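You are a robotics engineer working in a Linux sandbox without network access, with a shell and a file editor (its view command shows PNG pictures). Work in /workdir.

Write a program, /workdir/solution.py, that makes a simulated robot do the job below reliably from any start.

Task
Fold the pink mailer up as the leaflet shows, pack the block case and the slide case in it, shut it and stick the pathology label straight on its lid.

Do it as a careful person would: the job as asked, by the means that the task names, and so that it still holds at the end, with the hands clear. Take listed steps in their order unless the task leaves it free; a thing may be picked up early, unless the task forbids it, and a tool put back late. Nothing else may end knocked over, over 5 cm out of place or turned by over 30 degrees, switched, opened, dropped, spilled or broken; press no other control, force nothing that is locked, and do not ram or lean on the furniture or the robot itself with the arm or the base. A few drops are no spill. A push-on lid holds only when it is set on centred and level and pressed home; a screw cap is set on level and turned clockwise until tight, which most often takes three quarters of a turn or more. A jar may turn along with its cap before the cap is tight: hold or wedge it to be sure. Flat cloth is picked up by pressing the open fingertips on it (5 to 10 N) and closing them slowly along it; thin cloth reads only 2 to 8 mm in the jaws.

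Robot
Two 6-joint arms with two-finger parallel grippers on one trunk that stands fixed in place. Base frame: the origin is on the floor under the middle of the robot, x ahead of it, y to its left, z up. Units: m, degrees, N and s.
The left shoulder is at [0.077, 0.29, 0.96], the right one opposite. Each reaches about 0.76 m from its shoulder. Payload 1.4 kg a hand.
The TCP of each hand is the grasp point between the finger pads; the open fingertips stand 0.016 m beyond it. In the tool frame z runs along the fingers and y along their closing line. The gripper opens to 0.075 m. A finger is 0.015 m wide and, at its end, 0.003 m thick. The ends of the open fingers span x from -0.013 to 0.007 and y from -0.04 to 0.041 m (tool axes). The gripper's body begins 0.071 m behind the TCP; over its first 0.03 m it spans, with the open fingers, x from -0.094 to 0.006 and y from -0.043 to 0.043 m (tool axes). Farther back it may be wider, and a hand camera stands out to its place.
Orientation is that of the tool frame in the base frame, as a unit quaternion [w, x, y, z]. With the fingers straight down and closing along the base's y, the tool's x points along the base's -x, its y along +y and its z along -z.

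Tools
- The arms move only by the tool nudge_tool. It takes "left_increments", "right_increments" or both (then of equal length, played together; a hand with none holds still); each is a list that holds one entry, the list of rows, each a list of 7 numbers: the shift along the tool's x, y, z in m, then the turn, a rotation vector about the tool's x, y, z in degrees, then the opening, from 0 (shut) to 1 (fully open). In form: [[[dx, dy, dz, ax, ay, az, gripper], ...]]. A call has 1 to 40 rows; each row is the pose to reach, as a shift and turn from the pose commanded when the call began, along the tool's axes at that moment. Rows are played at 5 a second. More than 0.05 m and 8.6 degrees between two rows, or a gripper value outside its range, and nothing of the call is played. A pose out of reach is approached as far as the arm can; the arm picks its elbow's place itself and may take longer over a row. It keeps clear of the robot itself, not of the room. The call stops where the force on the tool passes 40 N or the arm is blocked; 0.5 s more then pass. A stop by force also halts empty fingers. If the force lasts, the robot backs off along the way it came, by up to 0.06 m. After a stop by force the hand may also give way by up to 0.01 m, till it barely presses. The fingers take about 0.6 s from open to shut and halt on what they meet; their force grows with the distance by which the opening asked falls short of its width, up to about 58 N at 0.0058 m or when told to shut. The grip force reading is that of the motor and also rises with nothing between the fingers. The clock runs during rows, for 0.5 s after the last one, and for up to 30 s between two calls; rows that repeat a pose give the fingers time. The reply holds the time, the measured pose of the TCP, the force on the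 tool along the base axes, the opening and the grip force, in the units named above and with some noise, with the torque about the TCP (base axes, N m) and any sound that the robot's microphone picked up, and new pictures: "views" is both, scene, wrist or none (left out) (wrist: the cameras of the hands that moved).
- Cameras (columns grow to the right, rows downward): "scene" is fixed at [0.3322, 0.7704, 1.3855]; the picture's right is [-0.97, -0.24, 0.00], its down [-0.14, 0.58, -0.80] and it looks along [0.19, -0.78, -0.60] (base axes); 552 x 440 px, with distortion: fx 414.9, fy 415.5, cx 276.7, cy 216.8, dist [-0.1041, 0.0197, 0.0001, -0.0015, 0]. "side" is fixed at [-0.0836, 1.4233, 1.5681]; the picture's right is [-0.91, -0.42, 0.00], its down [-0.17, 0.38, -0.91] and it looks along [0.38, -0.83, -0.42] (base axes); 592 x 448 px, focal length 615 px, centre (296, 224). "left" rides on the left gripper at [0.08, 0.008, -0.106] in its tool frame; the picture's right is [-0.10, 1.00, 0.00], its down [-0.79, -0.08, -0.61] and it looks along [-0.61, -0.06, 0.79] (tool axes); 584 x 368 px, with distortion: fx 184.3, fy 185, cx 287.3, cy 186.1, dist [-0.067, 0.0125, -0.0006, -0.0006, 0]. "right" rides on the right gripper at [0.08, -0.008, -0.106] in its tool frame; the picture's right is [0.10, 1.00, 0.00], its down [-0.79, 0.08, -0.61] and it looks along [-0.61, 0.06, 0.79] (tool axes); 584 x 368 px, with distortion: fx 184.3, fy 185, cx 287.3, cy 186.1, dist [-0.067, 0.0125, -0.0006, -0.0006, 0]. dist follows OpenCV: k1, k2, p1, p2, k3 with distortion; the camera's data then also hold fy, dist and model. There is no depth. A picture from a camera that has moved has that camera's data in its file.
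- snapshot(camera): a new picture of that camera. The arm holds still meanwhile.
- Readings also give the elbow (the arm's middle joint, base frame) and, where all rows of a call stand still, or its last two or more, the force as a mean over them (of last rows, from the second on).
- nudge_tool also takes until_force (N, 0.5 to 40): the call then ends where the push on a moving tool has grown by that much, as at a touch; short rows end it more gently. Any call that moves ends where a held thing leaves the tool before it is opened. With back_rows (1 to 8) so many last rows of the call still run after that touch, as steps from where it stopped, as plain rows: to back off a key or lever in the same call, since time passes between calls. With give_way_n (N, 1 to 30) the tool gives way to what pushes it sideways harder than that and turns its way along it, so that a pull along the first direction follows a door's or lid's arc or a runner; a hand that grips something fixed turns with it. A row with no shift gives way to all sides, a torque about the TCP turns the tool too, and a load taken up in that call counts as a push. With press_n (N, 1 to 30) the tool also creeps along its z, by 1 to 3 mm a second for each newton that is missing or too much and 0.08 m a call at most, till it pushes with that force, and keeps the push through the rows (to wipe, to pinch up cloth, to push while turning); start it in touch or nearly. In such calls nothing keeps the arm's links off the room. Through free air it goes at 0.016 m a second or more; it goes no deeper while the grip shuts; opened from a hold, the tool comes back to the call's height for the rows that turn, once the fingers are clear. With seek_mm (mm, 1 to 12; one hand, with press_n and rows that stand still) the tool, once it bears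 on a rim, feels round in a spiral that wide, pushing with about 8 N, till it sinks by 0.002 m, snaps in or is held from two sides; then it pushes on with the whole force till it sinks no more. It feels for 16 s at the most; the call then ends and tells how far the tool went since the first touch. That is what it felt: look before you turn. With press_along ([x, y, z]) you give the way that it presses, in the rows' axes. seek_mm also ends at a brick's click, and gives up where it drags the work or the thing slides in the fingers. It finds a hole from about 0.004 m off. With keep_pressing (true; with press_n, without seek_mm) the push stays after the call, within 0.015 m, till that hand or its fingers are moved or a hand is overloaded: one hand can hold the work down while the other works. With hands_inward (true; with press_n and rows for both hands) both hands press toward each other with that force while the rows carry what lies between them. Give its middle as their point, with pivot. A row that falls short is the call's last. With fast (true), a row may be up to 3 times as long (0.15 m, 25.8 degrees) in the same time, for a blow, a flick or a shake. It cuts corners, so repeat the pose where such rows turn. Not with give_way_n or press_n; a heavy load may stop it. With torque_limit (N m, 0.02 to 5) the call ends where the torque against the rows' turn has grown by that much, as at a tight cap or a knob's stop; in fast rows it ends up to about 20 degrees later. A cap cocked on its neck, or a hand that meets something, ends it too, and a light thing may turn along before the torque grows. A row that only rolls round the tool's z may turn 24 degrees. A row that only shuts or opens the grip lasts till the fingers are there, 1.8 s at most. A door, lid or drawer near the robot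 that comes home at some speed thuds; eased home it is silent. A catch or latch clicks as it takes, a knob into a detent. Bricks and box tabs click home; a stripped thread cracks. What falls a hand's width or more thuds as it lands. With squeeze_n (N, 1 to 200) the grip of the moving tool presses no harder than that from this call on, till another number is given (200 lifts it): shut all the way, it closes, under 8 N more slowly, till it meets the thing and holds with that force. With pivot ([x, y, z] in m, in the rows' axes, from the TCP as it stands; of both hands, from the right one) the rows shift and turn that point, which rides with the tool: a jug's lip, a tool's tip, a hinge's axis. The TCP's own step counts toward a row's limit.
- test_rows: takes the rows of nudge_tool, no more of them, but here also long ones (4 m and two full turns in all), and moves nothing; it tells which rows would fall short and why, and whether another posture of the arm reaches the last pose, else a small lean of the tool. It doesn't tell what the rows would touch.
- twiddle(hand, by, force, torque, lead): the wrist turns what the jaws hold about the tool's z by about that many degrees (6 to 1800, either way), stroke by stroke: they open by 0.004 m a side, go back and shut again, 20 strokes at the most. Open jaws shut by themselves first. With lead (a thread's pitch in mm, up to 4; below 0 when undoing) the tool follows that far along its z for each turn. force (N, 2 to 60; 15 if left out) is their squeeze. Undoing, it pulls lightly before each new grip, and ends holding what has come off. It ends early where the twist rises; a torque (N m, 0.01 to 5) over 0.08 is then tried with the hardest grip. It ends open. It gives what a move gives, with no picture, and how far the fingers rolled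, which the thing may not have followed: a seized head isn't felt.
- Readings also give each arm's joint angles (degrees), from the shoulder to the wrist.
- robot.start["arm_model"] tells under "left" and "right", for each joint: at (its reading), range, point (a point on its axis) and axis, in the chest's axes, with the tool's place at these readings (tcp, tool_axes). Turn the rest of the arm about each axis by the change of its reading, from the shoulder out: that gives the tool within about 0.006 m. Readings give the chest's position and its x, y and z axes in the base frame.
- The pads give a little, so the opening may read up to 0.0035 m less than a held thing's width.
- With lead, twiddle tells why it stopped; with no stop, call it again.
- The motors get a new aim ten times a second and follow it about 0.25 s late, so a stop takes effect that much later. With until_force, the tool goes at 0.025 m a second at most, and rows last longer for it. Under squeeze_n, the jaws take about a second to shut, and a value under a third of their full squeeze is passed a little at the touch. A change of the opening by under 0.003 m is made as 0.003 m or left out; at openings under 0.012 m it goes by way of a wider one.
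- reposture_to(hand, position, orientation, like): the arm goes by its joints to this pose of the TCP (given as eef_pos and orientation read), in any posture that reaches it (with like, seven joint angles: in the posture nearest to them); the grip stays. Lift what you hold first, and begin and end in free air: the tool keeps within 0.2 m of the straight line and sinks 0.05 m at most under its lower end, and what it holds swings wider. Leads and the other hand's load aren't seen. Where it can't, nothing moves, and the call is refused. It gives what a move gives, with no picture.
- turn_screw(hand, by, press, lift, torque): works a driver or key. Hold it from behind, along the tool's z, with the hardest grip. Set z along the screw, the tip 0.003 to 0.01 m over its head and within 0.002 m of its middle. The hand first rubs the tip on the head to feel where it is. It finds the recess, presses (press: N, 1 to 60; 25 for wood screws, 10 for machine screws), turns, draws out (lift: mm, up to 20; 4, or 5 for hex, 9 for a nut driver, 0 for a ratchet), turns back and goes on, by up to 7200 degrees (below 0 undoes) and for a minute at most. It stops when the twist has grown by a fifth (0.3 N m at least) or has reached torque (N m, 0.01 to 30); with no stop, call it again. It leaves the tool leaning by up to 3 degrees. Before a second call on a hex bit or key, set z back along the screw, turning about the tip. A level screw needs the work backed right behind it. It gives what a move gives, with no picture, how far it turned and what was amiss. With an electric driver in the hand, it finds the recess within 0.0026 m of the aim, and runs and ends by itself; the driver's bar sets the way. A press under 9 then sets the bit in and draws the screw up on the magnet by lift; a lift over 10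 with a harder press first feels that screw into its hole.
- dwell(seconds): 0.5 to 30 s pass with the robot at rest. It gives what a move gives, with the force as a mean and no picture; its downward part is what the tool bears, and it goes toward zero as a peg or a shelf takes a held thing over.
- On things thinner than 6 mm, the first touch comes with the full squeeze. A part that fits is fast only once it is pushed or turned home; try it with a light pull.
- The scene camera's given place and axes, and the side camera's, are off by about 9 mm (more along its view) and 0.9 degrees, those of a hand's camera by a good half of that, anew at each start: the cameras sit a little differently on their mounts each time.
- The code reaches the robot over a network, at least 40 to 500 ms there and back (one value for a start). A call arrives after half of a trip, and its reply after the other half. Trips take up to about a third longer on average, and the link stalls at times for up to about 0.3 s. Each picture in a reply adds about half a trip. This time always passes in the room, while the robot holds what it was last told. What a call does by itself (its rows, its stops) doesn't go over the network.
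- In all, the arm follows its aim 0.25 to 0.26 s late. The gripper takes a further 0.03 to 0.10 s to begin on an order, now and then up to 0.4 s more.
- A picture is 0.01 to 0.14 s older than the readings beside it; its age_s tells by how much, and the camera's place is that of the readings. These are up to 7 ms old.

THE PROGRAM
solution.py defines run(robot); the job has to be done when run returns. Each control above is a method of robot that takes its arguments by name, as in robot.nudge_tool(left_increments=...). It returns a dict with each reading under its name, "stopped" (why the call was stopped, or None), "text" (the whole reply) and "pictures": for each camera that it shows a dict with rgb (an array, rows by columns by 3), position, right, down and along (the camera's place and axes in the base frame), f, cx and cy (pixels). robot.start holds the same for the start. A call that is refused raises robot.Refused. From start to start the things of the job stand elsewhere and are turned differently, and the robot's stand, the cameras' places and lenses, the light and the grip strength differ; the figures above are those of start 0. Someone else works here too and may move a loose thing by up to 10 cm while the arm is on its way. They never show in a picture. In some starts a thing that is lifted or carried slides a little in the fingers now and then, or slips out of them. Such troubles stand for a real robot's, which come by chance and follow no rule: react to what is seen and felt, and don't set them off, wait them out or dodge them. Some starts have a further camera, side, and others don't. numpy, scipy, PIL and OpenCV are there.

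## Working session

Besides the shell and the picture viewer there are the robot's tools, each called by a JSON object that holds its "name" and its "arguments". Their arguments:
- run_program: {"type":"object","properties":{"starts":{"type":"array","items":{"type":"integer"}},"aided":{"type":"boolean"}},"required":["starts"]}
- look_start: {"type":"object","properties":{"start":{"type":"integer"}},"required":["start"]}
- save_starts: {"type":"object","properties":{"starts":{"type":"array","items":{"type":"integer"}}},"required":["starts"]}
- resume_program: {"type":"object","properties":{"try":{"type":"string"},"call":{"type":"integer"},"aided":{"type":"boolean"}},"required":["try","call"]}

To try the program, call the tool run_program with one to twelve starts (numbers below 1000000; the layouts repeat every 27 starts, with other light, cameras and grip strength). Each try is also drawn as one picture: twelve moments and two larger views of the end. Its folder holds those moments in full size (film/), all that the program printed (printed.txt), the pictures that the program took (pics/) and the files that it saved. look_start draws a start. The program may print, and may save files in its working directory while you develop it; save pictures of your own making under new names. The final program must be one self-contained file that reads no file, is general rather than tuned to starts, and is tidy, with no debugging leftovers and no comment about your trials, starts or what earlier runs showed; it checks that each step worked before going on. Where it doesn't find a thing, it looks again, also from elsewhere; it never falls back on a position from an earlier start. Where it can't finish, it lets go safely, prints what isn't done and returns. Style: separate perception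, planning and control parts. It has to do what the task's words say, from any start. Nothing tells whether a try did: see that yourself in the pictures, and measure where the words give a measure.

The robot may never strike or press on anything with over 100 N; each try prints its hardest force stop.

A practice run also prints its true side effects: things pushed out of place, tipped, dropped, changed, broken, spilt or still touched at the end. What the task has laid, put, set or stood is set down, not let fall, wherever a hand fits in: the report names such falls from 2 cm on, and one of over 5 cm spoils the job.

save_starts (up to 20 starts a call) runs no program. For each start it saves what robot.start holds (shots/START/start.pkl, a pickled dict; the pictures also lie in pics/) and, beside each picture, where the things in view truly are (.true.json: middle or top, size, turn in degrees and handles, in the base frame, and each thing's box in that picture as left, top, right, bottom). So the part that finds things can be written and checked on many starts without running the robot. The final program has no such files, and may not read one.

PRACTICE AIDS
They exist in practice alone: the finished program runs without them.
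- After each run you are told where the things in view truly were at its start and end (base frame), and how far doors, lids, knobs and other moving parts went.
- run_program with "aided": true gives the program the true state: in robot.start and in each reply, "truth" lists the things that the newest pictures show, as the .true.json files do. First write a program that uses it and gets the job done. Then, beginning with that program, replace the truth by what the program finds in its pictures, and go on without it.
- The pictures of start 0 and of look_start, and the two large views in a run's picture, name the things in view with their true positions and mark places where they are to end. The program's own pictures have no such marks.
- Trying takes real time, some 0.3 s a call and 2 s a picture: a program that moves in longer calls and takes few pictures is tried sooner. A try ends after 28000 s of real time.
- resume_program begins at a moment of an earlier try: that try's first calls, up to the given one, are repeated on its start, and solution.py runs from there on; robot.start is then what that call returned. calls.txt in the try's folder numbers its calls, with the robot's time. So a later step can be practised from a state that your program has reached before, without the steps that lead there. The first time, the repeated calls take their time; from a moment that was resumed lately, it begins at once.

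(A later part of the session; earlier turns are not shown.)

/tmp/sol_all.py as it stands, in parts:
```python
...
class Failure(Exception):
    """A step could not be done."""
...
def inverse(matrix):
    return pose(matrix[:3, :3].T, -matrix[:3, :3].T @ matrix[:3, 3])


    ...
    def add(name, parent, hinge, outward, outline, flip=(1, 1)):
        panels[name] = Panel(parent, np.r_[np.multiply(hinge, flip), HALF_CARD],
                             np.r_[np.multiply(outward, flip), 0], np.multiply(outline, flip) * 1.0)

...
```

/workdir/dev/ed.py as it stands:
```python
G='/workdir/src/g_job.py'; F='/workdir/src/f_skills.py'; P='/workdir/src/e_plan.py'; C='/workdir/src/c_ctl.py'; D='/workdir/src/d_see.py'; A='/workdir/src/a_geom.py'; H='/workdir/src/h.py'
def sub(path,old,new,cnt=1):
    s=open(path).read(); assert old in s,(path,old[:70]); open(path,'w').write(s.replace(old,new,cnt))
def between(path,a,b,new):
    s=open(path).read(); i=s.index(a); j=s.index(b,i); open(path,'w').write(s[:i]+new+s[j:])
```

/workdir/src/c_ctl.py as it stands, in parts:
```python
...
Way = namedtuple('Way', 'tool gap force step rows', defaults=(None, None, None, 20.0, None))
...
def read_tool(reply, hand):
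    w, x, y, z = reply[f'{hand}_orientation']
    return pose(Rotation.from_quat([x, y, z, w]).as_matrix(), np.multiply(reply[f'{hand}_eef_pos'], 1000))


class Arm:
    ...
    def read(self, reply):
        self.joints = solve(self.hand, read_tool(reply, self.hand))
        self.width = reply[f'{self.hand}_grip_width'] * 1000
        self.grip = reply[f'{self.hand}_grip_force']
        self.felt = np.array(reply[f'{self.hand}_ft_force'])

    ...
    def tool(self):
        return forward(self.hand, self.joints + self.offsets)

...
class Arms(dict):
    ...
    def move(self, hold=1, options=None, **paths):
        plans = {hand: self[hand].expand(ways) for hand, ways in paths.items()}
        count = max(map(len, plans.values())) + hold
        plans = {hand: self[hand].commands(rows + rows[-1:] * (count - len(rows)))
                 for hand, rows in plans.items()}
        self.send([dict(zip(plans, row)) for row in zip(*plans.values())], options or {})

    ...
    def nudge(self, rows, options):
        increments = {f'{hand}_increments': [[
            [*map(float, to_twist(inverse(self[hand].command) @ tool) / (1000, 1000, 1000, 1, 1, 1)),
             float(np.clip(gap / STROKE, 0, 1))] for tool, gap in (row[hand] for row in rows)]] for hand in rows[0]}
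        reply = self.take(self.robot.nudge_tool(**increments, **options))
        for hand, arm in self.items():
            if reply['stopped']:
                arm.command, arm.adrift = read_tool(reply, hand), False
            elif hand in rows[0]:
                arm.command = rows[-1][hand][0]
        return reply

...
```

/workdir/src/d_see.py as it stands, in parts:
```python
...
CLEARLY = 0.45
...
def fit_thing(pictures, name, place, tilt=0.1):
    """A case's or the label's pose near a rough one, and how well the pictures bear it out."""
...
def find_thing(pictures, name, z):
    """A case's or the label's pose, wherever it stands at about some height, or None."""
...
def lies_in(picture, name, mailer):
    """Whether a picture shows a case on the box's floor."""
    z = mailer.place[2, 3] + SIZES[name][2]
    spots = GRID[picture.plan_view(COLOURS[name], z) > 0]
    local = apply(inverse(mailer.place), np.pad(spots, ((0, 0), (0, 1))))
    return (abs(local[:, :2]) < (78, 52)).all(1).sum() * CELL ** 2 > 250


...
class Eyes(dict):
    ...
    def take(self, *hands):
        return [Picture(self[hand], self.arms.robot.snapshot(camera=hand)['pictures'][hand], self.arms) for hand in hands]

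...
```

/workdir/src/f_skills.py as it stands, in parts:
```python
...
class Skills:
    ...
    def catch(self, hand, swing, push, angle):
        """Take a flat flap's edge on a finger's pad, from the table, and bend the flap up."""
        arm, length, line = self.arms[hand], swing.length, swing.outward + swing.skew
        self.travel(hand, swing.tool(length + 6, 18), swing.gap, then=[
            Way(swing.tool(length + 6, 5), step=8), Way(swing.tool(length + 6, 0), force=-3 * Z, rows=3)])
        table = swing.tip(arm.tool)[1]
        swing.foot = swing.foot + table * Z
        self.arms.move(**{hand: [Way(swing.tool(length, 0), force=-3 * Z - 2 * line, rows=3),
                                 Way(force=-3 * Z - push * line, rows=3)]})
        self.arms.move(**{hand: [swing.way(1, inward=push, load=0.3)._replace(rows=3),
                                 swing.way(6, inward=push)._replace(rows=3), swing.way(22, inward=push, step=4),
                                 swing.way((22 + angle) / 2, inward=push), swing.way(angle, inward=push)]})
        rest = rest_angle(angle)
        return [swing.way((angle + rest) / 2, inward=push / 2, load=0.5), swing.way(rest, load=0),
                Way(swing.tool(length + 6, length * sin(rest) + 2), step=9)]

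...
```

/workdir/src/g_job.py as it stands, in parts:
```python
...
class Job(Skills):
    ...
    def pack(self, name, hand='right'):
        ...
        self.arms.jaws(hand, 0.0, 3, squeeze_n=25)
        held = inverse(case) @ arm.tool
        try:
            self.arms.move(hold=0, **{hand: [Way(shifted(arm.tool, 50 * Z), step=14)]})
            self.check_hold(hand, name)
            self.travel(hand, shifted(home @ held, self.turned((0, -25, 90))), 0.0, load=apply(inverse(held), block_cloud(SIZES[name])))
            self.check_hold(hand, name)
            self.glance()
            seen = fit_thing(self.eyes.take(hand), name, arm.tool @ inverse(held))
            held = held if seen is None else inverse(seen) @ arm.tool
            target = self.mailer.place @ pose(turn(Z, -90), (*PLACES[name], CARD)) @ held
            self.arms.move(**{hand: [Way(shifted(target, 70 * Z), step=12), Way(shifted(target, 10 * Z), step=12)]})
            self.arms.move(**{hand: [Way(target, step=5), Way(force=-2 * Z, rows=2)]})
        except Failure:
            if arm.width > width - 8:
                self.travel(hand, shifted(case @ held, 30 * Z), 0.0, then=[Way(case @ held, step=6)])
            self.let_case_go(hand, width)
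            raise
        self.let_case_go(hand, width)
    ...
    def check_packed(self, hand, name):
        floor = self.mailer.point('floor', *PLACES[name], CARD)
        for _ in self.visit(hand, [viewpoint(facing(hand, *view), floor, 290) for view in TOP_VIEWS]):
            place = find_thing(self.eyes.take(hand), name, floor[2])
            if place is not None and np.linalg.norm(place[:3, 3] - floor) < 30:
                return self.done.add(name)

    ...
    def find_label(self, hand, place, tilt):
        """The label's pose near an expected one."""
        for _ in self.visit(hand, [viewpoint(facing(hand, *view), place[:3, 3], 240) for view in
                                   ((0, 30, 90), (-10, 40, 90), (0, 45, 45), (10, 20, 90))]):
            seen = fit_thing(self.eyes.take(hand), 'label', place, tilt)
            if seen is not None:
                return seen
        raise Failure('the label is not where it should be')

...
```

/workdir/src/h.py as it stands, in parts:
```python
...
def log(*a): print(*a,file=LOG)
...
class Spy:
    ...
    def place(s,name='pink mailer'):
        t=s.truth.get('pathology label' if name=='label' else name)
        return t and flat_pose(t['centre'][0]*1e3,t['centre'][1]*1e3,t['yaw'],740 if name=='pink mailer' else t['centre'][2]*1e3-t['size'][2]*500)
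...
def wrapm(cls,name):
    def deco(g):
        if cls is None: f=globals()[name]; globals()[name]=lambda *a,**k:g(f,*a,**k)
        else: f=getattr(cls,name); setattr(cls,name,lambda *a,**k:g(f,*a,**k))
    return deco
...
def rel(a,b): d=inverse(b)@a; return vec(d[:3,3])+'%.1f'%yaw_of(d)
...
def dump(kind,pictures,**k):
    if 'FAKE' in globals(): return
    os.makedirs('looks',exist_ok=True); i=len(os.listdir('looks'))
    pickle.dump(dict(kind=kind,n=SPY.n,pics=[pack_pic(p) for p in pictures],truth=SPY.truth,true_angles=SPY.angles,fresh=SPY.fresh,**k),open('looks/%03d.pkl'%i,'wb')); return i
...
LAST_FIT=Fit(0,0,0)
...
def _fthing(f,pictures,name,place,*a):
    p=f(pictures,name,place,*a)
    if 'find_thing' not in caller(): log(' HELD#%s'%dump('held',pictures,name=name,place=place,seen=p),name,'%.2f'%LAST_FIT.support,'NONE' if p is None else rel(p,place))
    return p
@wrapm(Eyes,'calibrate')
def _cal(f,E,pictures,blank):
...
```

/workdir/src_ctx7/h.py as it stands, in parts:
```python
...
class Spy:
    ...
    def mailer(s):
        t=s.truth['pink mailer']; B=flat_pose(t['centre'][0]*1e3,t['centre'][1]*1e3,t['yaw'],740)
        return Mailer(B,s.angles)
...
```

```bash
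cd /workdir; cat > /tmp/e.py <<'E'
exec(open('/workdir/dev/ed.py').read())
sub(G,'''            seen = fit_thing(self.eyes.take(hand), name, arm.tool @ inverse(held))
            held = held if seen is None else inverse(seen) @ arm.tool
''','''            seen = fit_thing(self.eyes.take(hand), name, arm.tool @ inverse(held))
            held = inverse(seen.place) @ arm.tool if seen.support > CLEARLY else held
''')
sub(G,'''            place = find_thing(self.eyes.take(hand), name, floor[2])
            if place is not None and np.linalg.norm(place[:3, 3] - floor) < 30:
                return self.done.add(name)''','''            if lies_in(*self.eyes.take(hand), name, self.mailer):
                return self.done.add(name)''')
sub(G,'''            if seen is not None:
                return seen
        raise Failure('the label is not''','''            if seen.support > CLEARLY:
                return seen.place
        raise Failure('the label is not''')
sub(C,"arm.command, arm.adrift = read_tool(reply, hand), False\n","arm.command, arm.adrift = read_tool(reply, hand), True\n")
sub(F,'''        self.arms.move(**{hand: [Way(swing.tool(length, 0), force=-3 * Z - 2 * line, rows=3),
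                                 Way(force=-3 * Z - push * line, rows=3)]})
''','''        arm.lead = np.zeros(6)
        self.arms.move(**{hand: [Way(swing.tool(length + 6, 0), force=0.5 * Z, rows=2), Way(force=0.5 * Z - (push + 2) * line, rows=4)]})
''')
sub(H,"'%.2f'%LAST_FIT.support,'NONE' if p is None else rel(p,place))","'%.2f'%p.support,rel(p.place,place))")
sub(H,"name=name,place=place,seen=p),name","name=name,place=place,seen=p.place),name")
sub(H,"@wrapm(Eyes,'calibrate')","""@wrapm(None,'lies_in')
def _lies(f,picture,name,mailer):
    r=f(picture,name,mailer); log(' LIES#%s'%dump('lies',[picture],name=name,place=mailer.place),name,r); return r
@wrapm(Eyes,'calibrate')""")
E
python3 /tmp/e.py; cat dev/fake.py | head -80; grep -n "==" runs/064_start20/log.txt; sed -n 1,30p runs/064_start20/log.txt; grep -n "" runs/064_start20/calls.txt | sed -n '348,356p'
```

```text
# kinematic stand-in for the robot: runs solution.py offline (perception replaced by expectation).  fake.py START  -> /tmp/fake/START/log.txt
import sys,pickle,json,os,numpy as np,cv2
from scipy.spatial.transform import Rotation as R_
N=int(sys.argv[1]); os.makedirs(f'/tmp/fake/{N}',exist_ok=True); os.chdir(f'/tmp/fake/{N}')
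G={'__name__':'sol'}; src=open(os.environ.get('SOL','/workdir/solution.py')).read(); i=src.index('# ---------------- development harness'); exec(compile(src[:i],'solution.py','exec'),G)
globals().update({k:v for k,v in G.items() if k[0]!='_' and k!='run'})
T={t['name']:t for c in ('side','scene','left','right') if os.path.exists(f'/workdir/shots/{N}/pics/000_{c}.true.json') for t in json.load(open(f'/workdir/shots/{N}/pics/000_{c}.true.json'))['things']}
tp=lambda t,z:flat_pose(t['centre'][0]*1e3,t['centre'][1]*1e3,t['yaw'],z)
L=tp(T['pathology label'],823); TH={'label':L,'block case':L@pose(turn(Z,0),(0,-100.6,-75)),'slide case':L@pose(turn(Z,0),(0,-172.6,-75))}
for n in CASES:
    if n in T: TH[n]=tp(T[n],748)
EDGE=json.load(open('/workdir/dev/edges.json'))[str(N)]
def _table(s,pics):
    s.slant,s.near=0,EDGE; loc=apply(inverse(L),np.dstack([GRID,0*GRID[...,0]]))
    free=np.uint8(~((abs(loc[...,0])<82)&(abs(loc[...,1]+51)<162))&(GRID[...,0]<EDGE+450)&(GRID[...,0]>=170))
    s.distances=CELL*(distance_transform_edt(free)-distance_transform_edt(1-free))
Table.__init__=_table
def _cal(E,p,b): E.series.append((0,p)); return Mailer(tp(T['pink mailer'],740)) if len(E.series)==1 else b
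Eyes.calibrate=_cal; Eyes.take=lambda s,*h:[]
def _find(p,n,z):
    if abs(z-3-G['JOB'].mailer.place[2,3])<1: return G['JOB'].mailer.place@pose(turn(Z,-90),(*PLACES[n],3))
    return TH[n]
G.update(find_mailer=lambda p,m,*a:m,track_mailer=lambda p,m,u:m,find_thing=_find,fit_thing=lambda p,n,pl,*a:pl)
exec(compile('\n'*src[:i].count('\n')+src[i:],'solution.py','exec'),G)
class Fake:
    class Refused(Exception): pass
    def __init__(s,n):
        s.start=pickle.load(open(f'/workdir/shots/{n}/start.pkl','rb')); s.start.pop('truth',0); s.r={k:v for k,v in s.start.items() if k!='pictures'}
        s.cmd={h:read_tool(s.start,h) for h in HANDS}; s.r['text']=''; s.r['stopped']=None; s.case=0
    def nudge_tool(s,**k):
        n=max(len(v[0]) for a,v in k.items() if 'incre' in a); worst=1e9
        for i in range(n):
            worst=min(worst,arms_apart({h:s.cmd[h]@from_twist(np.array(k[h+'_increments'][0][i][:6])*[1e3,1e3,1e3,1,1,1]) if h+'_increments' in k else s.cmd[h] for h in s.cmd}))
        if worst<5: G['log']('   !! arms apart %.0f'%worst)
        if 'squeeze_n' in k: s.case=0 if k['squeeze_n']>100 else .031 if 'block case' in G['JOB'].done else .045
        for h in s.cmd:
            if h+'_increments' in k:
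                rows=np.array(k[h+'_increments'][0]); assert len(rows)<=40
                s.cmd[h]=s.cmd[h]@from_twist(rows[-1,:6]*[1e3,1e3,1e3,1,1,1]); arm=G['JOB'].arms[h]
                M=forward(h,solve(h,arm.goal)-arm.offsets); x,y,z,w=R_.from_matrix(M[:3,:3]).as_quat()
                s.r[h+'_eef_pos']=M[:3,3]/1e3; s.r[h+'_orientation']=[w,x,y,z]; s.r[h+'_grip_width']=max(rows[-1,6]*.075,.002,s.case*(h=='right'))
        s.r['time']+=len(rows)*.2+.7; s.r['text']='chest click'*('lock_side' in G['caller']() or 'lock_side' in ''.join(f.name for f in G['traceback'].extract_stack())); s.r['left_grip_force']=s.r['right_grip_force']=15.; return dict(s.r)
    def dwell(s,seconds): s.r['time']+=seconds; return dict(s.r)
    def snapshot(s,camera): return dict(truth=list(T.values()),text='',stopped=None,pictures={camera:s.start['pictures'].get(camera)})
G['FAKE']=f=Fake(N); G['run'](f)
1:== making the left wall | call 351 661s
33:== packing the block case | call 391 752s
53:== packing the slide case | call 415 800s
92:== packing the slide case | call 457 874s
119:== packing the slide case | call 482 918s
146:== packing the slide case | call 507 962s
173:== packing the slide case | call 532 1007s
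204:== end call 560 1060s M(404 45 1|-88 t0) F=89 B=89? RFE=90? RBE=90? RO=90 RT=82 RI=97? LFE=89 LBE=90 LO=90 LT=82 LI=98
== making the left wall | call 351 661s
   352 travel<park L[-293 -83 183] e[2.9 11.8 8.1] F[1 -1 -1] w18.0
   choose 20 start_side<close_side<close_left 1 [] [108. 163.  20.  50. 177.  40.  68. 365. 360. 372. 352.]
   356 travel<catch L[-199 -14 4] e[1.4 -4.0 -0.1] F[-1 -0 8] w42.0 || M(408 45|-89 t0) F=88 B=87 RFE=90 RBE=90 RO=90 RT=82 RI=99
   358 catch<start_side L[-197 -13 5] e[-2.5 -3.5 0.2] F[-6 -1 9] w42.5 || 
   360 catch<start_side L[-126 -10 108] e[15.1 0.4 -3.6] F[-0 -1 -1] w42.0 || LFE=93 LBE=78
   361 rise<start_side L[-197 -7 90] e[3.6 2.9 1.1] F[-0 1 0] w42.0
   362 travel<visit L[-170 -112 126] e[-1.2 -1.6 0.5] F[1 1 1] w42.0
 SEE#0 0.68 3s [407.4 46.9 -89.5] moved[-0.6 -1.8 0.0]-0.7 F=89 B=85 Tk=-3 RFE=90 RBE=90 RO=92 RT=85 RI=93 LFE=93 LBE=77
   true M(408 45 1|-89 t0) F=88 B=87 RFE=90 RBE=90? RO=90 RT=82 RI=99 LFE=93 LBE=78 | err [-2.0 -0.6 -1.2]-0.5  Tk=-3 RI=-5 RT=4
   choose 20 start_side<close_side<close_left 1 [] [108. 163.  20.  50. 177.  40.  68. 364. 360. 372. 352.]
   366 travel<catch L[-202 -18 4] e[-1.9 -7.6 -0.2] F[-1 -2 6] w42.0 || 
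   368 catch<start_side L[-200 -17 4] e[-5.3 -7.2 -0.4] F[-6 -2 8] w42.5 || 
   370 catch<start_side L[-136 -13 107] e[5.6 -3.2 -5.0] F[-1 -0 1] w42.3 || LO=38 LT=19 LI=14
   371 rise<start_side L[-200 -4 90] e[0.7 6.5 0.6] F[0 -0 -0] w42.0
   372 travel<visit L[-167 -113 126] e[0.1 -1.4 -0.0] F[0 2 1] w42.0
 SEE#1 0.70 3s [407.3 47.3 -89.9] moved[-0.4 -0.1 0.0]-0.4 F=89 B=86 Tk=-3 RFE=91 RBE=90 RO=91 RT=85 RI=93 LFE=94 LBE=80 LO=14 LT=8
   true M(408 45 1|-89 t0) F=88 B=87 RFE=90 RBE=90? RO=90 RT=82 RI=99 LFE=93 LBE=81 LO=38? LT=7? | err [-2.3 -0.7 -1.2]-0.9  RI=-6 RT=3
   choose 5 roll_over<close_side<close_left 5 [26] [176.  78.  20.   5. 103.   9.  24. 269. 264. 276. 256.]
   376 travel<roll_over L[-214 -1 26] e[-3.6 -2.4 1.0] F[-1 1 0] w10.0 || LO=15 LT=7 LI=1
   378 roll_over<close_side L[-82 -5 96] e[0.5 -3.9 -2.7] F[-3 -1 2] w61.5 || LBE=91 LO=90 LT=29 LI=13
   380 roll_over<close_side L[-66 -6 52] e[-4.7 -4.7 -5.3] F[-1 -1 2] w53.0 || LT=98
   382 roll_over<close_side L[-73 -4 32] e[-7.5 -2.8 -1.7] F[1 1 3] w31.2 || LFE=90 LI=54
   >> 383 heard: click
   >> 383 stopped in row 6 (left hand): the held thing left the tool; the commanded pose is now the measured one
   385 roll_over<close_side L[-82 -2 22] e[-3.1 -1.4 -0.2] F[3 -1 5] w9.7 g3 || LT=82 LI=98
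   386 close_side<close_left L[-82 -6 20] e[-0.9 -3.6 -2.4] F[2 2 15] w8.8 g41
   387 let_go<close_left L[-80 -33 95] e[0.5 4.2 1.0] F[-0 1 -1] w23.8
   388 let_go<close_left R[84 -41 92] e[1.4 -2.0 -5.7] F[-0 1 -1] w24.0
   389 travel<visit L[-82 -114 137] e[-2.4 -1.9 0.3] F[2 1 0] w23.8
348:348 656.2 s nudge_tool
349:349 659.9 s nudge_tool
350:350 660.2 s snapshot
351:351 660.7 s snapshot
352:352 661.1 s snapshot
353:353 661.6 s snapshot
354:354 665.4 s nudge_tool
355:355 668.0 s nudge_tool
356:356 670.8 s nudge_tool
```

```bash
cd /workdir; sed -i 's/fit_thing=lambda p,n,pl,\*a:pl)/fit_thing=lambda p,n,pl,*a:Sighting(pl,1),lies_in=lambda *a:True)/; s/Eyes.take=lambda s,\*h:\[\]/Eyes.take=lambda s,*h:[None]*len(h)/' dev/fake.py
cat > dev/m2.py <<'E'
TWEAK={'peek':['catch','bend','push_over','straighten','set_front_ear','raise_back','roll_over','lock_side','shift_box','pack','start_tuck','shut_lid','follow','lay_label','take_label'],'cams':['scene'],'n':419,'left':{'adrift':True},'right':{'adrift':True}}
RESUME='064_start20/ck_415'
E
./mk dev/m2.py; timeout 300 python3 dev/fake.py 20; grep -v "^   [0-9]" /tmp/fake/20/log.txt | cut -c1-150| grep -v "SEE\|true" | tail -40; sed -n '415,419p' runs/064_start20/calls.txt; sed -n 50,54p runs/064_start20/log.txt
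```

```text
== packing the slide case | call 419 0s
   choose 6 best_grip<hover<pack 9 [0, 30] [171.  75.  20.  50.  57.   6.   6. 243. 223.]
 THING#None slide case 0.00 [491.0 -240.0 748.0]-87.0 err[0.0 0.0 0.0]0.0
   choose 6 best_grip<hover<pack 9 [0, 30] [171.  75.  20.  50.  57.   6.   6. 243. 223.]
   choose 6 best_grip<pack 9 [0, 30] [171.  75.  20.  50.  57.   6.   6. 243. 223.]
 HELD#None slide case 1.00 [0.0 0.0 0.0]0.0
 LIES#None slide case True
== folding the tuck flap | call 442 46s
   choose 20 fit_beside<hold_wall<start_tuck 1 [(12, 88)] [159. 119.  20. 366.  94.  40.  35. 256. 236.]
== folding the right wing | call 458 81s
   choose 2 fit_beside<hold_wall<push_over 12 [] [106. 128.  20.  21.  59.   5.   2. 165. 182.]
== folding the left wing | call 478 106s
   choose 8 fit_beside<hold_wall<push_over 144 [] [162. 104.  20.  50.  66.   8.  11. 209. 236.]
== shutting the lid | call 505 151s
   choose 20 fit_beside<hold_rim<shut_lid 2 [25] [160.  50.  20.  50.  90.  35.  54. 144. 171.]
== sticking the label on | call 546 201s
 THING#None label 0.00 [664.0 -231.0 823.0]-87.0 err[0.0 0.0 0.0]0.0
 HELD#None label 1.00 [0.0 0.0 0.0]-0.0
   choose 20 lay_label<stick_label 3 ['.'] [175. 189.  20.  26. 101.  40.  80. 182.]
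== end call 583 267s M(389 33 1|-87 t0) RBE=90?
415 794.7 s snapshot
416 800.1 s nudge_tool
417 800.4 s snapshot
418 801.9 s nudge_tool
419 806.3 s nudge_tool
   413 let_case_go<pack R[29 -21 88] e[-0.1 -1.3 -6.3] F[-0 1 -1] w58.5 || 
   414 travel<visit R[49 -12 158] e[2.4 -4.1 -3.1] F[-2 3 -0] w58.5
 THING#6 block case 0.82 [408.4 18.0 740.7]-179.4 err[-2.5 -3.0 -2.3]-0.4
== packing the slide case | call 415 800s
   416 travel<park L[-294 -101 176] e[-0.5 -1.7 0.4] F[-1 2 0] w23.8
```

{"name": "resume_program", "arguments": {"try": "064_start20", "call": 417, "aided": true}}

```text
start 20: the program ran to its end; ended at 1239 s after 244 calls; force stops 0; side effects: none; picture: runs/065_start20/film.png
truly, at the start (base frame, m): pink mailer middle [0.389, 0.033, 0.741], turned -87.0 degrees; block case middle [0.563, -0.236, 0.758], turned -87.0 degrees; pink mailer inside top [0.393, 0.034, 0.743], turned -87.0 degrees; slide case middle [0.491, -0.24, 0.757], turned -87.0 degrees; pathology label middle [0.664, -0.231, 0.823], turned -87.0 degrees; pink mailer front wall middle [0.306, 0.029, 0.741], turned to 0.0 degrees (shut 90.0, open 0.0); pink mailer left front ear middle [0.303, 0.132, 0.741], turned to -0.0 degrees (shut 90.0, open 0.0); pink mailer right front ear middle [0.312, -0.073, 0.741], turned to -0.0 degrees (shut 90.0, open 0.0); pink mailer left outer wall middle [0.384, 0.148, 0.741], turned to -0.0 degrees (shut 90.0, open 0.0); pink mailer right outer wall middle [0.395, -0.081, 0.741], turned to -0.0 degrees (shut 90.0, open 0.0); pink mailer right inner wall middle [0.398, -0.15, 0.741], turned to -0.0 degrees (shut 90.0, open 0.0); pink mailer left wall top middle [0.382, 0.183, 0.741], turned to -0.0 degrees (shut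 90.0, open 0.0); pink mailer right wall top middle [0.396, -0.116, 0.741], turned to -0.0 degrees (shut 90.0, open 0.0); pink mailer back wall middle [0.472, 0.037, 0.741], turned to -0.0 degrees (shut 90.0, open 0.0); pink mailer left inner wall middle [0.38, 0.217, 0.741], turned to -0.0 degrees (shut 90.0, open 0.0); pink mailer left back ear middle [0.466, 0.14, 0.741], turned to 0.0 degrees (shut 90.0, open 0.0)
truly, at the end (base frame, m): pink mailer middle [0.414, 0.019, 0.741], turned -91.0 degrees; block case middle [0.416, -0.015, 0.753], turned 178.0 degrees; slide case middle [0.412, 0.044, 0.752], turned 177.0 degrees; pathology label middle [0.41, -0.006, 0.804], turned -94.0 degrees; pink mailer left wall top middle [0.416, 0.099, 0.805], turned to 81.9 degrees (shut 90.0, open 0.0); pink mailer left front ear middle [0.387, 0.1, 0.772], turned to 89.5 degrees (shut 90.0, open 0.0); pink mailer left outer wall middle [0.416, 0.103, 0.773], turned to 89.6 degrees (shut 90.0, open 0.0); pink mailer left inner wall middle [0.416, 0.096, 0.775], turned to 97.4 degrees (shut 90.0, open 0.0); pink mailer left lid wing middle [0.417, 0.087, 0.78], turned to 100.3 degrees (shut 90.0, open 0.0); pink mailer left back ear middle [0.444, 0.099, 0.771], turned to 89.5 degrees (shut 90.0, open 0.0); pink mailer right wall top middle [0.412, -0.061, 0.804], turned to 94.7 degrees (shut 90.0, open 0.0); pink mailer right outer wall middle [0.412, -0.064, 0.773], turned to 89.6 degrees (shut 90.0, open 0.0); pink mailer right lid wing middle [0.414, -0.036, 0.786], turned to 136.6 degrees (shut 90.0, open 0.0); pink mailer front wall middle [0.362, 0.021, 0.773], turned to 89.2 degrees (shut 90.0, open 0.0); pink mailer lid middle [0.414, 0.019, 0.802], turned to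 91.5 degrees (shut 90.0, open 0.0); pink mailer tuck flap middle [0.365, 0.021, 0.772], turned to 88.1 degrees (shut 90.0, open 0.0)
truly, parts that move: pink mailer front wall turns from 90 (shut) to 0 (open) degrees: 0 at the start, 0 to 90.4 on the way, 89.2 at the end; pink mailer left front ear turns from 90 (shut) to 0 (open) degrees: -0 at the start, -0 to 93.4 on the way, 89.5 at the end; pink mailer right front ear turns from 90 (shut) to 0 (open) degrees: -0 at the start, -0 to 89.8 on the way, 89.5 at the end; pink mailer left outer wall turns from 90 (shut) to 0 (open) degrees: -0 at the start, -0 to 90.4 on the way, 89.6 at the end; pink mailer right outer wall turns from 90 (shut) to 0 (open) degrees: -0 at the start, -0 to 90.4 on the way, 89.6 at the end; pink mailer right inner wall turns from 90 (shut) to 0 (open) degrees: -0 at the start, -0 to 98.8 on the way, 84.6 at the end; pink mailer left wall top turns from 90 (shut) to 0 (open) degrees: -0 at the start, -0.3 to 98.1 on the way, 81.9 at the end; pink mailer right wall top turns from 90 (shut) to 0 (open) degrees: -0 at the start, -0 to 95.1 on the way, 94.7 at the end
```

```bash
cd /workdir; cut -c1-210 runs/065_start20/log.txt | grep -v "^   true"
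```

```text
== packing the slide case | call 419 800s
   420 travel<park L[-294 -102 175] e[-0.4 -2.1 -0.6] F[-0 2 1] w23.8
   423 travel<park R[386 -99 176] e[-0.6 -1.2 1.1] F[0 -1 1] w58.5
   426 travel<park L[-294 -100 174] e[-0.5 -0.7 -1.3] F[-0 -0 1] w23.8
   choose 6 best_grip<hover<pack 9 [0, 30] [171.  75.  20.  50.  57.   6.   6. 243. 223.]
   428 travel<hover R[295 89 56] e[0.5 -1.5 -0.7] F[0 -3 1] w75.0 || M(406 45|-89 t0) RBE=89 RO=90 RT=82 RI=97 LFE=90 LO=90 LT=82 LI=98
 THING#0 slide case 0.34 [491.6 -236.0 746.3]-86.5 err[-4.0 -0.2 -1.7]0.5
   choose 6 best_grip<hover<pack 9 [0, 30] [171.  75.  20.  50.  57.   6.   6. 243. 223.]
   choose 6 best_grip<pack 9 [0, 30] [171.  75.  20.  50.  57.   6.   6. 243. 223.]
   431 pack R[288 84 16] e[-0.8 -1.2 1.8] F[1 -0 0] w48.3 || 
   434 pack R[288 84 62] e[0.1 -0.1 -3.4] F[1 0 -2] w31.5 g25 || 
   436 travel<pack R[-29 -33 92] e[2.4 -6.2 -8.4] F[-2 2 0] w31.5 g24 || F=89 B=89 LBE=90
 SEE#1 0.59 0s [403.5 46.3 -89.0] moved[-0.1 -3.8 0.0]1.1 F=90 B=88 RFE=91 RBE=90 RO=90 RT=87 RI=92 LFE=90 LBE=90 LO=90 LT=85 LI=93
 HELD#2 slide case 0.59 [-0.8 -2.7 0.5]0.3
   441 pack R[-27 -5 19] e[1.3 -3.0 -0.8] F[0 0 1] w31.5 g25 || 
   443 pack R[-27 -5 11] e[1.8 -2.8 1.1] F[2 -2 5] w31.5 g25 || 
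   445 let_case_go<pack R[-28 -14 92] e[-0.0 0.5 -2.6] F[0 1 -1] w44.5 || 
   446 travel<visit R[-9 -13 160] e[1.5 -2.6 -0.9] F[2 -2 -0] w44.5
 LIES#3 slide case True
== folding the tuck flap | call 447 858s
   choose 20 fit_beside<hold_wall<start_tuck 1 [(12, 88)] [154. 114.  20. 364.  94.  40.  35. 257. 239.]
   448 travel<park R[386 -100 179] e[1.0 1.3 4.1] F[-0 2 1] w44.5
   449 travel<approach L[-40 -52 86] e[-0.6 -0.5 -1.3] F[-0 -0 0] w26.7
 SEE#4 0.61 0s [403.6 45.2 -88.5] moved[1.1 0.1 0.0]0.5 F=89 B=89 RFE=92 RBE=90 RO=91 RT=85 RI=91 LFE=90 LBE=90 LO=90 LT=84 LI=91
   453 hold_wall<start_tuck L[-41 -52 46] e[-1.7 -0.9 -1.2] F[-0 -0 1] w26.7 || RFE=89
   455 hold_wall<start_tuck L[-41 -54 45] e[-1.2 -2.4 -2.6] F[-1 1 12] w2.5 g51 || 
   457 travel<start_tuck R[48 56 187] e[0.2 -1.3 -0.3] F[1 0 1] w30.5 || 
   459 start_tuck R[48 56 187] e[0.1 -0.9 -0.2] F[2 -1 2] w2.0 g50 || 
   461 start_tuck R[49 52 167] e[1.8 2.6 0.2] F[1 -2 2] w2.0 g52 || Lid=-7 Tk=88
   464 start_tuck R[91 34 189] e[-0.4 1.2 2.4] F[-1 2 -1] w24.0 || Lid=-1 Tk=50
   465 travel<visit R[80 -102 205] e[2.5 -2.7 -5.6] F[1 0 1] w24.0
 SEE#5 0.53 1s [403.1 45.6 -88.9] moved[0.7 -0.4 0.0]0.1 F=89 B=89 Tk=48 RFE=91 RBE=90 RO=90 RT=83 RI=89 LFE=90 LBE=90 LO=89 LT=85 LI=94
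== folding the right wing | call 467 901s
   choose 2 fit_beside<hold_wall<push_over 12 [] [110. 142.  20.  34.  59.   4.   2. 160. 176.]
   469 travel<push_over R[113 40 115] e[-5.3 -7.0 -3.5] F[-1 1 -1] w0.0 g38 || 
   471 bend<push_over R[104 9 107] e[-6.2 -15.8 -7.7] F[0 2 -1] w0.0 g38 || 
   473 bend<push_over R[79 3 110] e[-8.0 -8.8 -0.1] F[0 -2 2] w0.0 g39 || 
   475 bend<push_over R[56 13 114] e[-6.3 -2.1 4.1] F[1 -1 1] w0.0 g38 || 
   477 bend<push_over R[37 31 121] e[-4.1 6.6 11.4] F[2 -1 1] w0.0 g38 || 
   479 bend<push_over R[34 55 119] e[4.4 8.7 9.5] F[2 -3 1] w0.0 g38 || Lid=-6 Tk=43
   482 push_over<set_wing R[111 -10 126] e[1.3 -0.7 3.9] F[-2 1 -2] w0.0 g38 || 
   483 travel<visit R[113 -99 166] e[0.2 0.7 1.8] F[0 1 -2] w0.0 g38
 SEE#6 0.57 1s [403.2 45.8 -88.2] moved[-0.3 0.1 0.0]0.7 F=90 B=89 Tk=43 RFE=91 RBE=90 RO=90 RT=82 RI=90 RW=3 LFE=90 LBE=90 LO=89 LT=83 LI=94
== folding the right wing | call 485 932s
   choose 2 fit_beside<hold_wall<push_over 12 [] [105. 126.  20.  22.  59.   5.   2. 167. 185.]
   487 travel<push_over R[112 38 118] e[-6.8 -8.0 -1.7] F[-1 1 -2] w0.0 g38 || 
   489 bend<push_over R[102 12 113] e[-8.6 -12.9 -3.6] F[-0 2 -1] w0.0 g38 || 
   491 bend<push_over R[75 4 111] e[-9.8 -6.7 0.8] F[2 -1 1] w0.0 g38 || 
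   493 bend<push_over R[51 17 122] e[-8.0 1.2 11.6] F[2 -1 1] w0.0 g39 || Lid=0
   495 bend<push_over R[35 34 121] e[-2.0 4.3 11.4] F[0 -1 2] w0.0 g38 || 
   497 bend<push_over R[31 53 119] e[2.2 7.4 10.0] F[0 -2 1] w0.0 g38 || Lid=-5
   500 push_over<set_wing R[104 -14 125] e[-1.1 -0.0 2.5] F[-1 1 -1] w0.0 g38 || 
   501 travel<visit R[111 -102 170] e[-0.6 -0.9 5.1] F[0 1 -2] w0.0 g38
 SEE#7 0.55 1s [403.8 46.0 -87.9] moved[-0.1 0.6 0.0]0.2 F=91 B=89 Tk=42 RFE=91 RBE=89 RO=90 RT=82 RI=90 LFE=90 LBE=90 LO=89 LT=82 LI=95
== folding the right wing | call 503 962s
   choose 2 fit_beside<hold_wall<push_over 12 [] [111. 145.  20.  34.  59.   5.   2. 160. 175.]
   505 travel<push_over R[112 35 114] e[-5.7 -9.5 -4.5] F[-0 1 -1] w0.0 g38 || 
   507 bend<push_over R[101 9 109] e[-8.3 -15.1 -5.7] F[-0 1 -2] w0.0 g38 || 
   509 bend<push_over R[78 3 111] e[-7.6 -8.0 0.1] F[0 -1 2] w0.0 g38 || 
   511 bend<push_over R[57 13 115] e[-4.6 -1.8 4.5] F[0 -1 1] w0.0 g38 || Lid=0
   513 bend<push_over R[38 30 121] e[-2.6 6.2 11.0] F[1 -1 2] w0.0 g39 || 
   515 bend<push_over R[34 53 119] e[4.2 9.1 9.4] F[3 -3 1] w0.0 g38 || Lid=-6
   518 push_over<set_wing R[108 -9 126] e[-1.4 0.3 3.0] F[-0 1 -2] w0.0 g39 || 
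   519 travel<visit R[111 -102 168] e[0.1 -0.3 3.4] F[0 0 -1] w0.0 g38
 SEE#8 0.55 1s [404.4 46.3 -87.8] moved[-0.3 0.6 0.0]0.1 F=91 B=90 Tk=41 RFE=91 RBE=89 RO=90 RT=81 RI=91 LFE=90 LBE=90 LO=89 LT=81 LI=96
== folding the right wing | call 521 993s
   choose 2 fit_beside<hold_wall<push_over 12 [] [111. 145.  20.  34.  59.   5.   2. 159. 174.]
   523 travel<push_over R[126 47 118] e[8.2 2.3 -0.4] F[4 2 1] w0.0 g37 || RW=7
   525 bend<push_over R[119 25 116] e[9.5 2.2 1.2] F[7 1 2] w0.0 g38 || RW=34
   527 bend<push_over R[98 6 111] e[-4.8 -9.4 -0.9] F[2 -0 2] w0.0 g38 || RW=62
   529 bend<push_over R[74 5 113] e[-7.2 -5.2 2.3] F[2 -1 1] w0.0 g39 || RW=91
   531 bend<push_over R[54 15 114] e[-3.9 -1.4 3.4] F[1 -2 0] w0.0 g38 || Lid=-2 RW=120
   533 bend<push_over R[37 27 115] e[-2.0 1.6 4.8] F[1 -3 0] w0.0 g38 || RW=145
   535 bend<push_over R[29 45 116] e[-0.7 2.2 6.1] F[1 -3 0] w0.0 g38 || Lid=-4 RW=167
   538 push_over<set_wing R[109 -10 126] e[-0.1 -0.4 3.4] F[-1 1 -1] w0.0 g38 || RW=98
   539 travel<visit R[111 -101 168] e[0.5 1.1 3.5] F[1 -0 -1] w0.0 g38
 SEE#9 0.57 1s [405.4 47.1 -87.3] moved[-0.8 1.0 0.0]0.5 F=92 B=90 Tk=40 RFE=91 RBE=89 RO=90 RT=81 RI=91 RW=98 LFE=90 LBE=90 LO=89 LT=81 LI=97 LW=-3
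== folding the left wing | call 541 1025s
   542 let_go<set_wing L[-38 -53 93] e[2.9 -0.8 1.2] F[-0 0 -1] w25.5
   choose 5 fit_beside<hold_wall<push_over 144 [] [185. 121.  15.  50.  94.   5.  17. 207. 235.]
   543 travel<park L[-297 -83 174] e[0.2 -0.1 -1.5] F[-0 -1 1] w25.5
   544 travel<approach R[52 -50 86] e[1.8 -0.4 -0.8] F[3 -2 0] w26.0
 SEE#10 0.55 0s [405.1 46.6 -88.3] moved[0.5 -0.3 0.0]-1.0 F=90 B=89 Tk=44 RFE=91 RBE=83 RO=89 RT=83 RI=95 RW=99 LFE=90 LBE=90 LO=88 LT=79 LI=97 LW=-3
   548 hold_wall<push_over R[52 -52 47] e[2.5 -2.3 0.3] F[-0 1 0] w26.0 || Lid=-1
   549 settle<hold_wall R[51 -51 48] e[1.3 -0.6 0.7] F[1 -1 1] w26.0
   551 hold_wall<push_over R[50 -53 46] e[0.6 -2.5 -0.7] F[4 -2 17] w2.5 g51 || M(406 47|-87 t0)
   553 travel<push_over L[-129 54 115] e[-2.9 -1.8 -2.3] F[-3 1 -1] w0.0 g39 || LW=9
   555 bend<push_over L[-121 30 113] e[-2.2 -4.7 -2.5] F[-4 1 3] w0.0 g39 || LW=34
   557 bend<push_over L[-96 6 106] e[4.1 -9.7 -7.0] F[-2 1 2] w0.0 g39 || LW=71
   559 bend<push_over L[-73 10 113] e[5.4 -3.3 -0.6] F[-2 -0 2] w0.0 g40 || LW=98
   561 bend<push_over L[-54 21 118] e[3.4 1.1 5.2] F[-2 -1 1] w0.0 g39 || LW=124
   563 bend<push_over L[-34 29 117] e[0.8 3.0 4.7] F[-2 -1 -0] w0.0 g40 || LW=149
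   565 bend<push_over L[-26 47 119] e[1.3 3.6 7.0] F[-1 -3 1] w0.0 g39 || LW=171
   568 push_over<set_wing L[-109 -7 128] e[1.4 -0.2 2.5] F[0 1 -2] w0.0 g39 || LW=101
   569 travel<visit L[-120 -94 166] e[0.0 1.5 1.6] F[0 0 -1] w0.0 g39
 SEE#11 0.58 1s [408.4 49.3 -87.9] moved[-2.0 3.1 0.0]-0.5 F=91 B=90 Tk=43 RFE=92 RBE=88 RO=89 RT=84 RI=94 RW=98 LFE=89 LBE=90 LO=90 LT=85 LI=102 LW=100
== shutting the lid | call 571 1082s
   573 let_go<shut_lid R[50 -53 92] e[-2.0 -0.1 -0.2] F[-0 -0 -0] w26.5 || 
   choose 20 fit_beside<hold_rim<shut_lid 2 [25] [170.  59.  20.  50.  90.  36.  53. 138. 166.]
   574 travel<approach R[103 -28 77] e[-1.0 -2.6 -2.0] F[-1 -0 0] w23.5
 SEE#12 0.57 0s [407.2 46.9 -87.7] moved[2.3 -1.3 0.0]0.2 F=91 B=89 Tk=43 RFE=92 RBE=83 RO=89 RT=85 RI=95 RW=97 LFE=89 LBE=90 LO=88 LT=84 LI=103 LW=99
   578 hold_rim<shut_lid R[89 -23 64] e[0.9 -2.9 0.3] F[0 -2 1] w23.5 || 
   579 settle<hold_rim R[91 -21 63] e[2.5 -0.1 -1.0] F[1 -2 1] w23.5
   580 settle<hold_rim R[89 -22 64] e[0.2 -1.5 -0.5] F[0 -2 0] w23.5
   582 hold_rim<shut_lid R[89 -21 60] e[0.5 -0.6 4.1] F[1 -1 2] w23.5 || 
   584 hold_rim<shut_lid R[92 -26 53] e[3.6 -5.7 -6.4] F[-1 0 21] w24.8 g7 || RT=95 RI=84
   586 travel<shut_lid L[24 59 190] e[-0.5 -5.6 -2.8] F[0 -1 0] w62.0 || Lid=2 Tk=47
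   588 follow<shut_lid L[22 17 151] e[-2.0 -6.9 -5.8] F[2 2 5] w62.2 || Lid=22 Tk=87
   590 follow<shut_lid L[29 16 141] e[4.6 17.2 11.2] F[2 0 5] w47.8 R[94 -31 35] e[6.0 -10.8 -24.1] F[-7 2 13] w25.0 g7 || M(408 33|-88 t0) Tk=115
   592 follow<shut_lid L[26 -8 124] e[1.6 -3.6 2.8] F[2 -0 5] w36.2 || Lid=35
   594 follow<shut_lid L[25 -25 103] e[1.0 -10.3 -5.1] F[3 -0 2] w36.2 || Lid=54 Tk=107 RW=101
   596 follow<shut_lid L[25 -27 100] e[0.6 -5.1 5.1] F[1 -3 6] w36.0 || 
   598 follow<shut_lid L[22 -31 78] e[-2.0 -6.0 -6.4] F[1 -1 4] w35.7 || M(414 30|-92 t0) Lid=73 Tk=103 RW=108
   600 shut_lid L[21 -33 77] e[-3.2 -3.1 -5.2] F[2 1 2] w39.0 R[96 -31 34] e[7.8 -10.8 -25.4] F[-4 2 14] w25.0 g8 || M(408 30|-88 t1) Lid=77
   602 shut_lid L[19 -44 71] e[-5.5 -3.2 -4.3] F[-2 -3 8] w54.2 R[98 -32 33] e[9.6 -11.5 -26.7] F[-8 2 13] w25.3 g9 || Tk=100
   604 shut_lid L[19 -47 72] e[-5.0 0.8 3.5] F[-2 -4 13] w61.7 || RW=111
   606 shut_lid L[20 -47 71] e[-4.1 0.9 10.2] F[-4 -6 20] w61.5 || 
   608 let_go<shut_lid L[27 -46 57] e[2.6 2.1 -3.9] F[0 1 6] w62.0 R[115 -28 94] e[-0.9 0.6 0.1] F[-0 2 -1] w30.0 || M(413 18|-91 t0) Lid=91 Tk=88 RW=137
   610 shut_lid L[26 -48 56] e[1.4 -0.1 -5.5] F[1 0 12] w62.0 || 
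   613 let_up<shut_lid L[32 -44 93] e[7.2 4.2 6.5] F[1 0 -0] w61.5 || 
   615 rise<shut_lid L[29 -45 130] e[4.6 2.7 3.9] F[-0 -0 -0] w61.5 || 
   616 travel<visit L[-122 -99 132] e[0.0 -1.4 0.1] F[0 2 0] w61.5
 SEE#13 0.59 2s [413.4 19.6 -91.1] moved[29.8 3.9 0.0]-3.3 F=91 B=90 Lid=92 Tk=91 RFE=92 RBE=84 RO=90 RT=84 RI=94 RW=98 LFE=90 LBE=90 LO=87 LT=86 LI=103 LW=101
== sticking the label on | call 618 1152s
   620 travel<hover R[254 183 126] e[0.8 -2.6 0.5] F[0 -0 1] w30.0 || 
 THING#14 label 0.77 [660.3 -234.5 824.1]-87.0 err[3.3 -3.9 1.1]-0.0
   623 take_label<stick_label R[249 218 82] e[-2.7 -2.0 0.5] F[-0 -2 0] w30.0 || 
   624 settle<take_label R[250 218 82] e[-1.7 -1.9 0.7] F[-0 -2 -0] w30.0
   625 settle<take_label R[251 220 84] e[-0.7 0.1 2.4] F[0 -2 2] w30.0
   627 take_label<stick_label R[248 221 84] e[-3.0 -1.5 -1.3] F[-0 -1 -2] w30.0 || 
   630 take_label<stick_label R[254 172 167] e[-1.1 -0.1 2.1] F[0 2 -0] w0.3 g51 || 
   632 travel<lay_label R[16 -18 168] e[-3.9 -4.4 -1.8] F[3 -1 0] w0.3 g50 || 
 SEE#15 0.57 0s [413.5 18.7 -91.3] moved[0.9 0.2 0.0]-0.2 F=91 B=91 Lid=91 Tk=91 RFE=92 RBE=84 RO=91 RT=83 RI=94 RW=98 LFE=89 LBE=90 LO=88 LT=87 LI=104 LW=101
   636 lay_label<stick_label R[20 -16 136] e[-0.3 -2.3 -0.9] F[0 1 0] w0.3 g51 || 
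   637 travel<visit L[-20 1 219] e[-2.2 -5.8 -2.1] F[2 3 1] w61.5
 HELD#16 label 0.70 [-2.0 2.8 5.4]0.8
   choose 20 lay_label<stick_label 3 ['.'] [169. 195.  20.  26. 101.  40.  72. 166.]
   640 lay_label<stick_label R[20 -21 125] e[-0.8 -0.2 0.6] F[1 0 1] w0.3 g51 || 
   642 lay_label<stick_label R[22 -37 75] e[1.0 1.1 5.7] F[0 0 2] w0.3 g51 || 
   644 travel<lay_label L[18 20 69] e[-2.3 -2.2 2.8] F[-4 1 14] w0.0 g35 || 
   646 lay_label<stick_label R[114 -75 114] e[3.5 -0.7 -0.7] F[-1 -0 -1] w12.5 || 
   648 lay_label<stick_label L[19 33 69] e[-0.6 -1.5 3.1] F[-2 -1 9] w0.0 g35 || 
   650 lay_label<stick_label L[19 15 68] e[-1.3 -2.1 2.4] F[-2 -1 13] w0.0 g35 || 
   652 lay_label<stick_label L[17 -1 68] e[-2.8 -0.9 1.8] F[-2 1 11] w0.0 g35 || 
   654 lay_label<stick_label L[17 -19 67] e[-2.9 -2.0 1.1] F[-1 -1 11] w0.0 g36 || 
   656 lay_label<stick_label L[17 -36 66] e[-2.6 -2.3 -0.1] F[-2 -0 12] w0.0 g35 || 
   658 let_up<lay_label L[24 -33 92] e[4.0 1.2 1.1] F[-1 -0 -1] w0.0 g35 || 
   659 travel<park L[-318 -112 178] e[0.8 -0.2 2.5] F[0 2 1] w0.0 g35
   660 travel<park R[360 -97 175] e[-0.7 -0.1 -0.3] F[-1 -0 -1] w12.5
   661 travel<park L[-319 -113 175] e[0.3 -1.1 -0.2] F[0 -1 0] w0.0 g35
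== end call 661 1239s M(414 19 1|-91 t0) F=89 B=91? Lid=92? Tk=88? RFE=90 RBE=90? RO=90 RT=95 RI=85 RW=137 LFE=90 LBE=90 LO=90 LT=82 LI=97 LW=100
```

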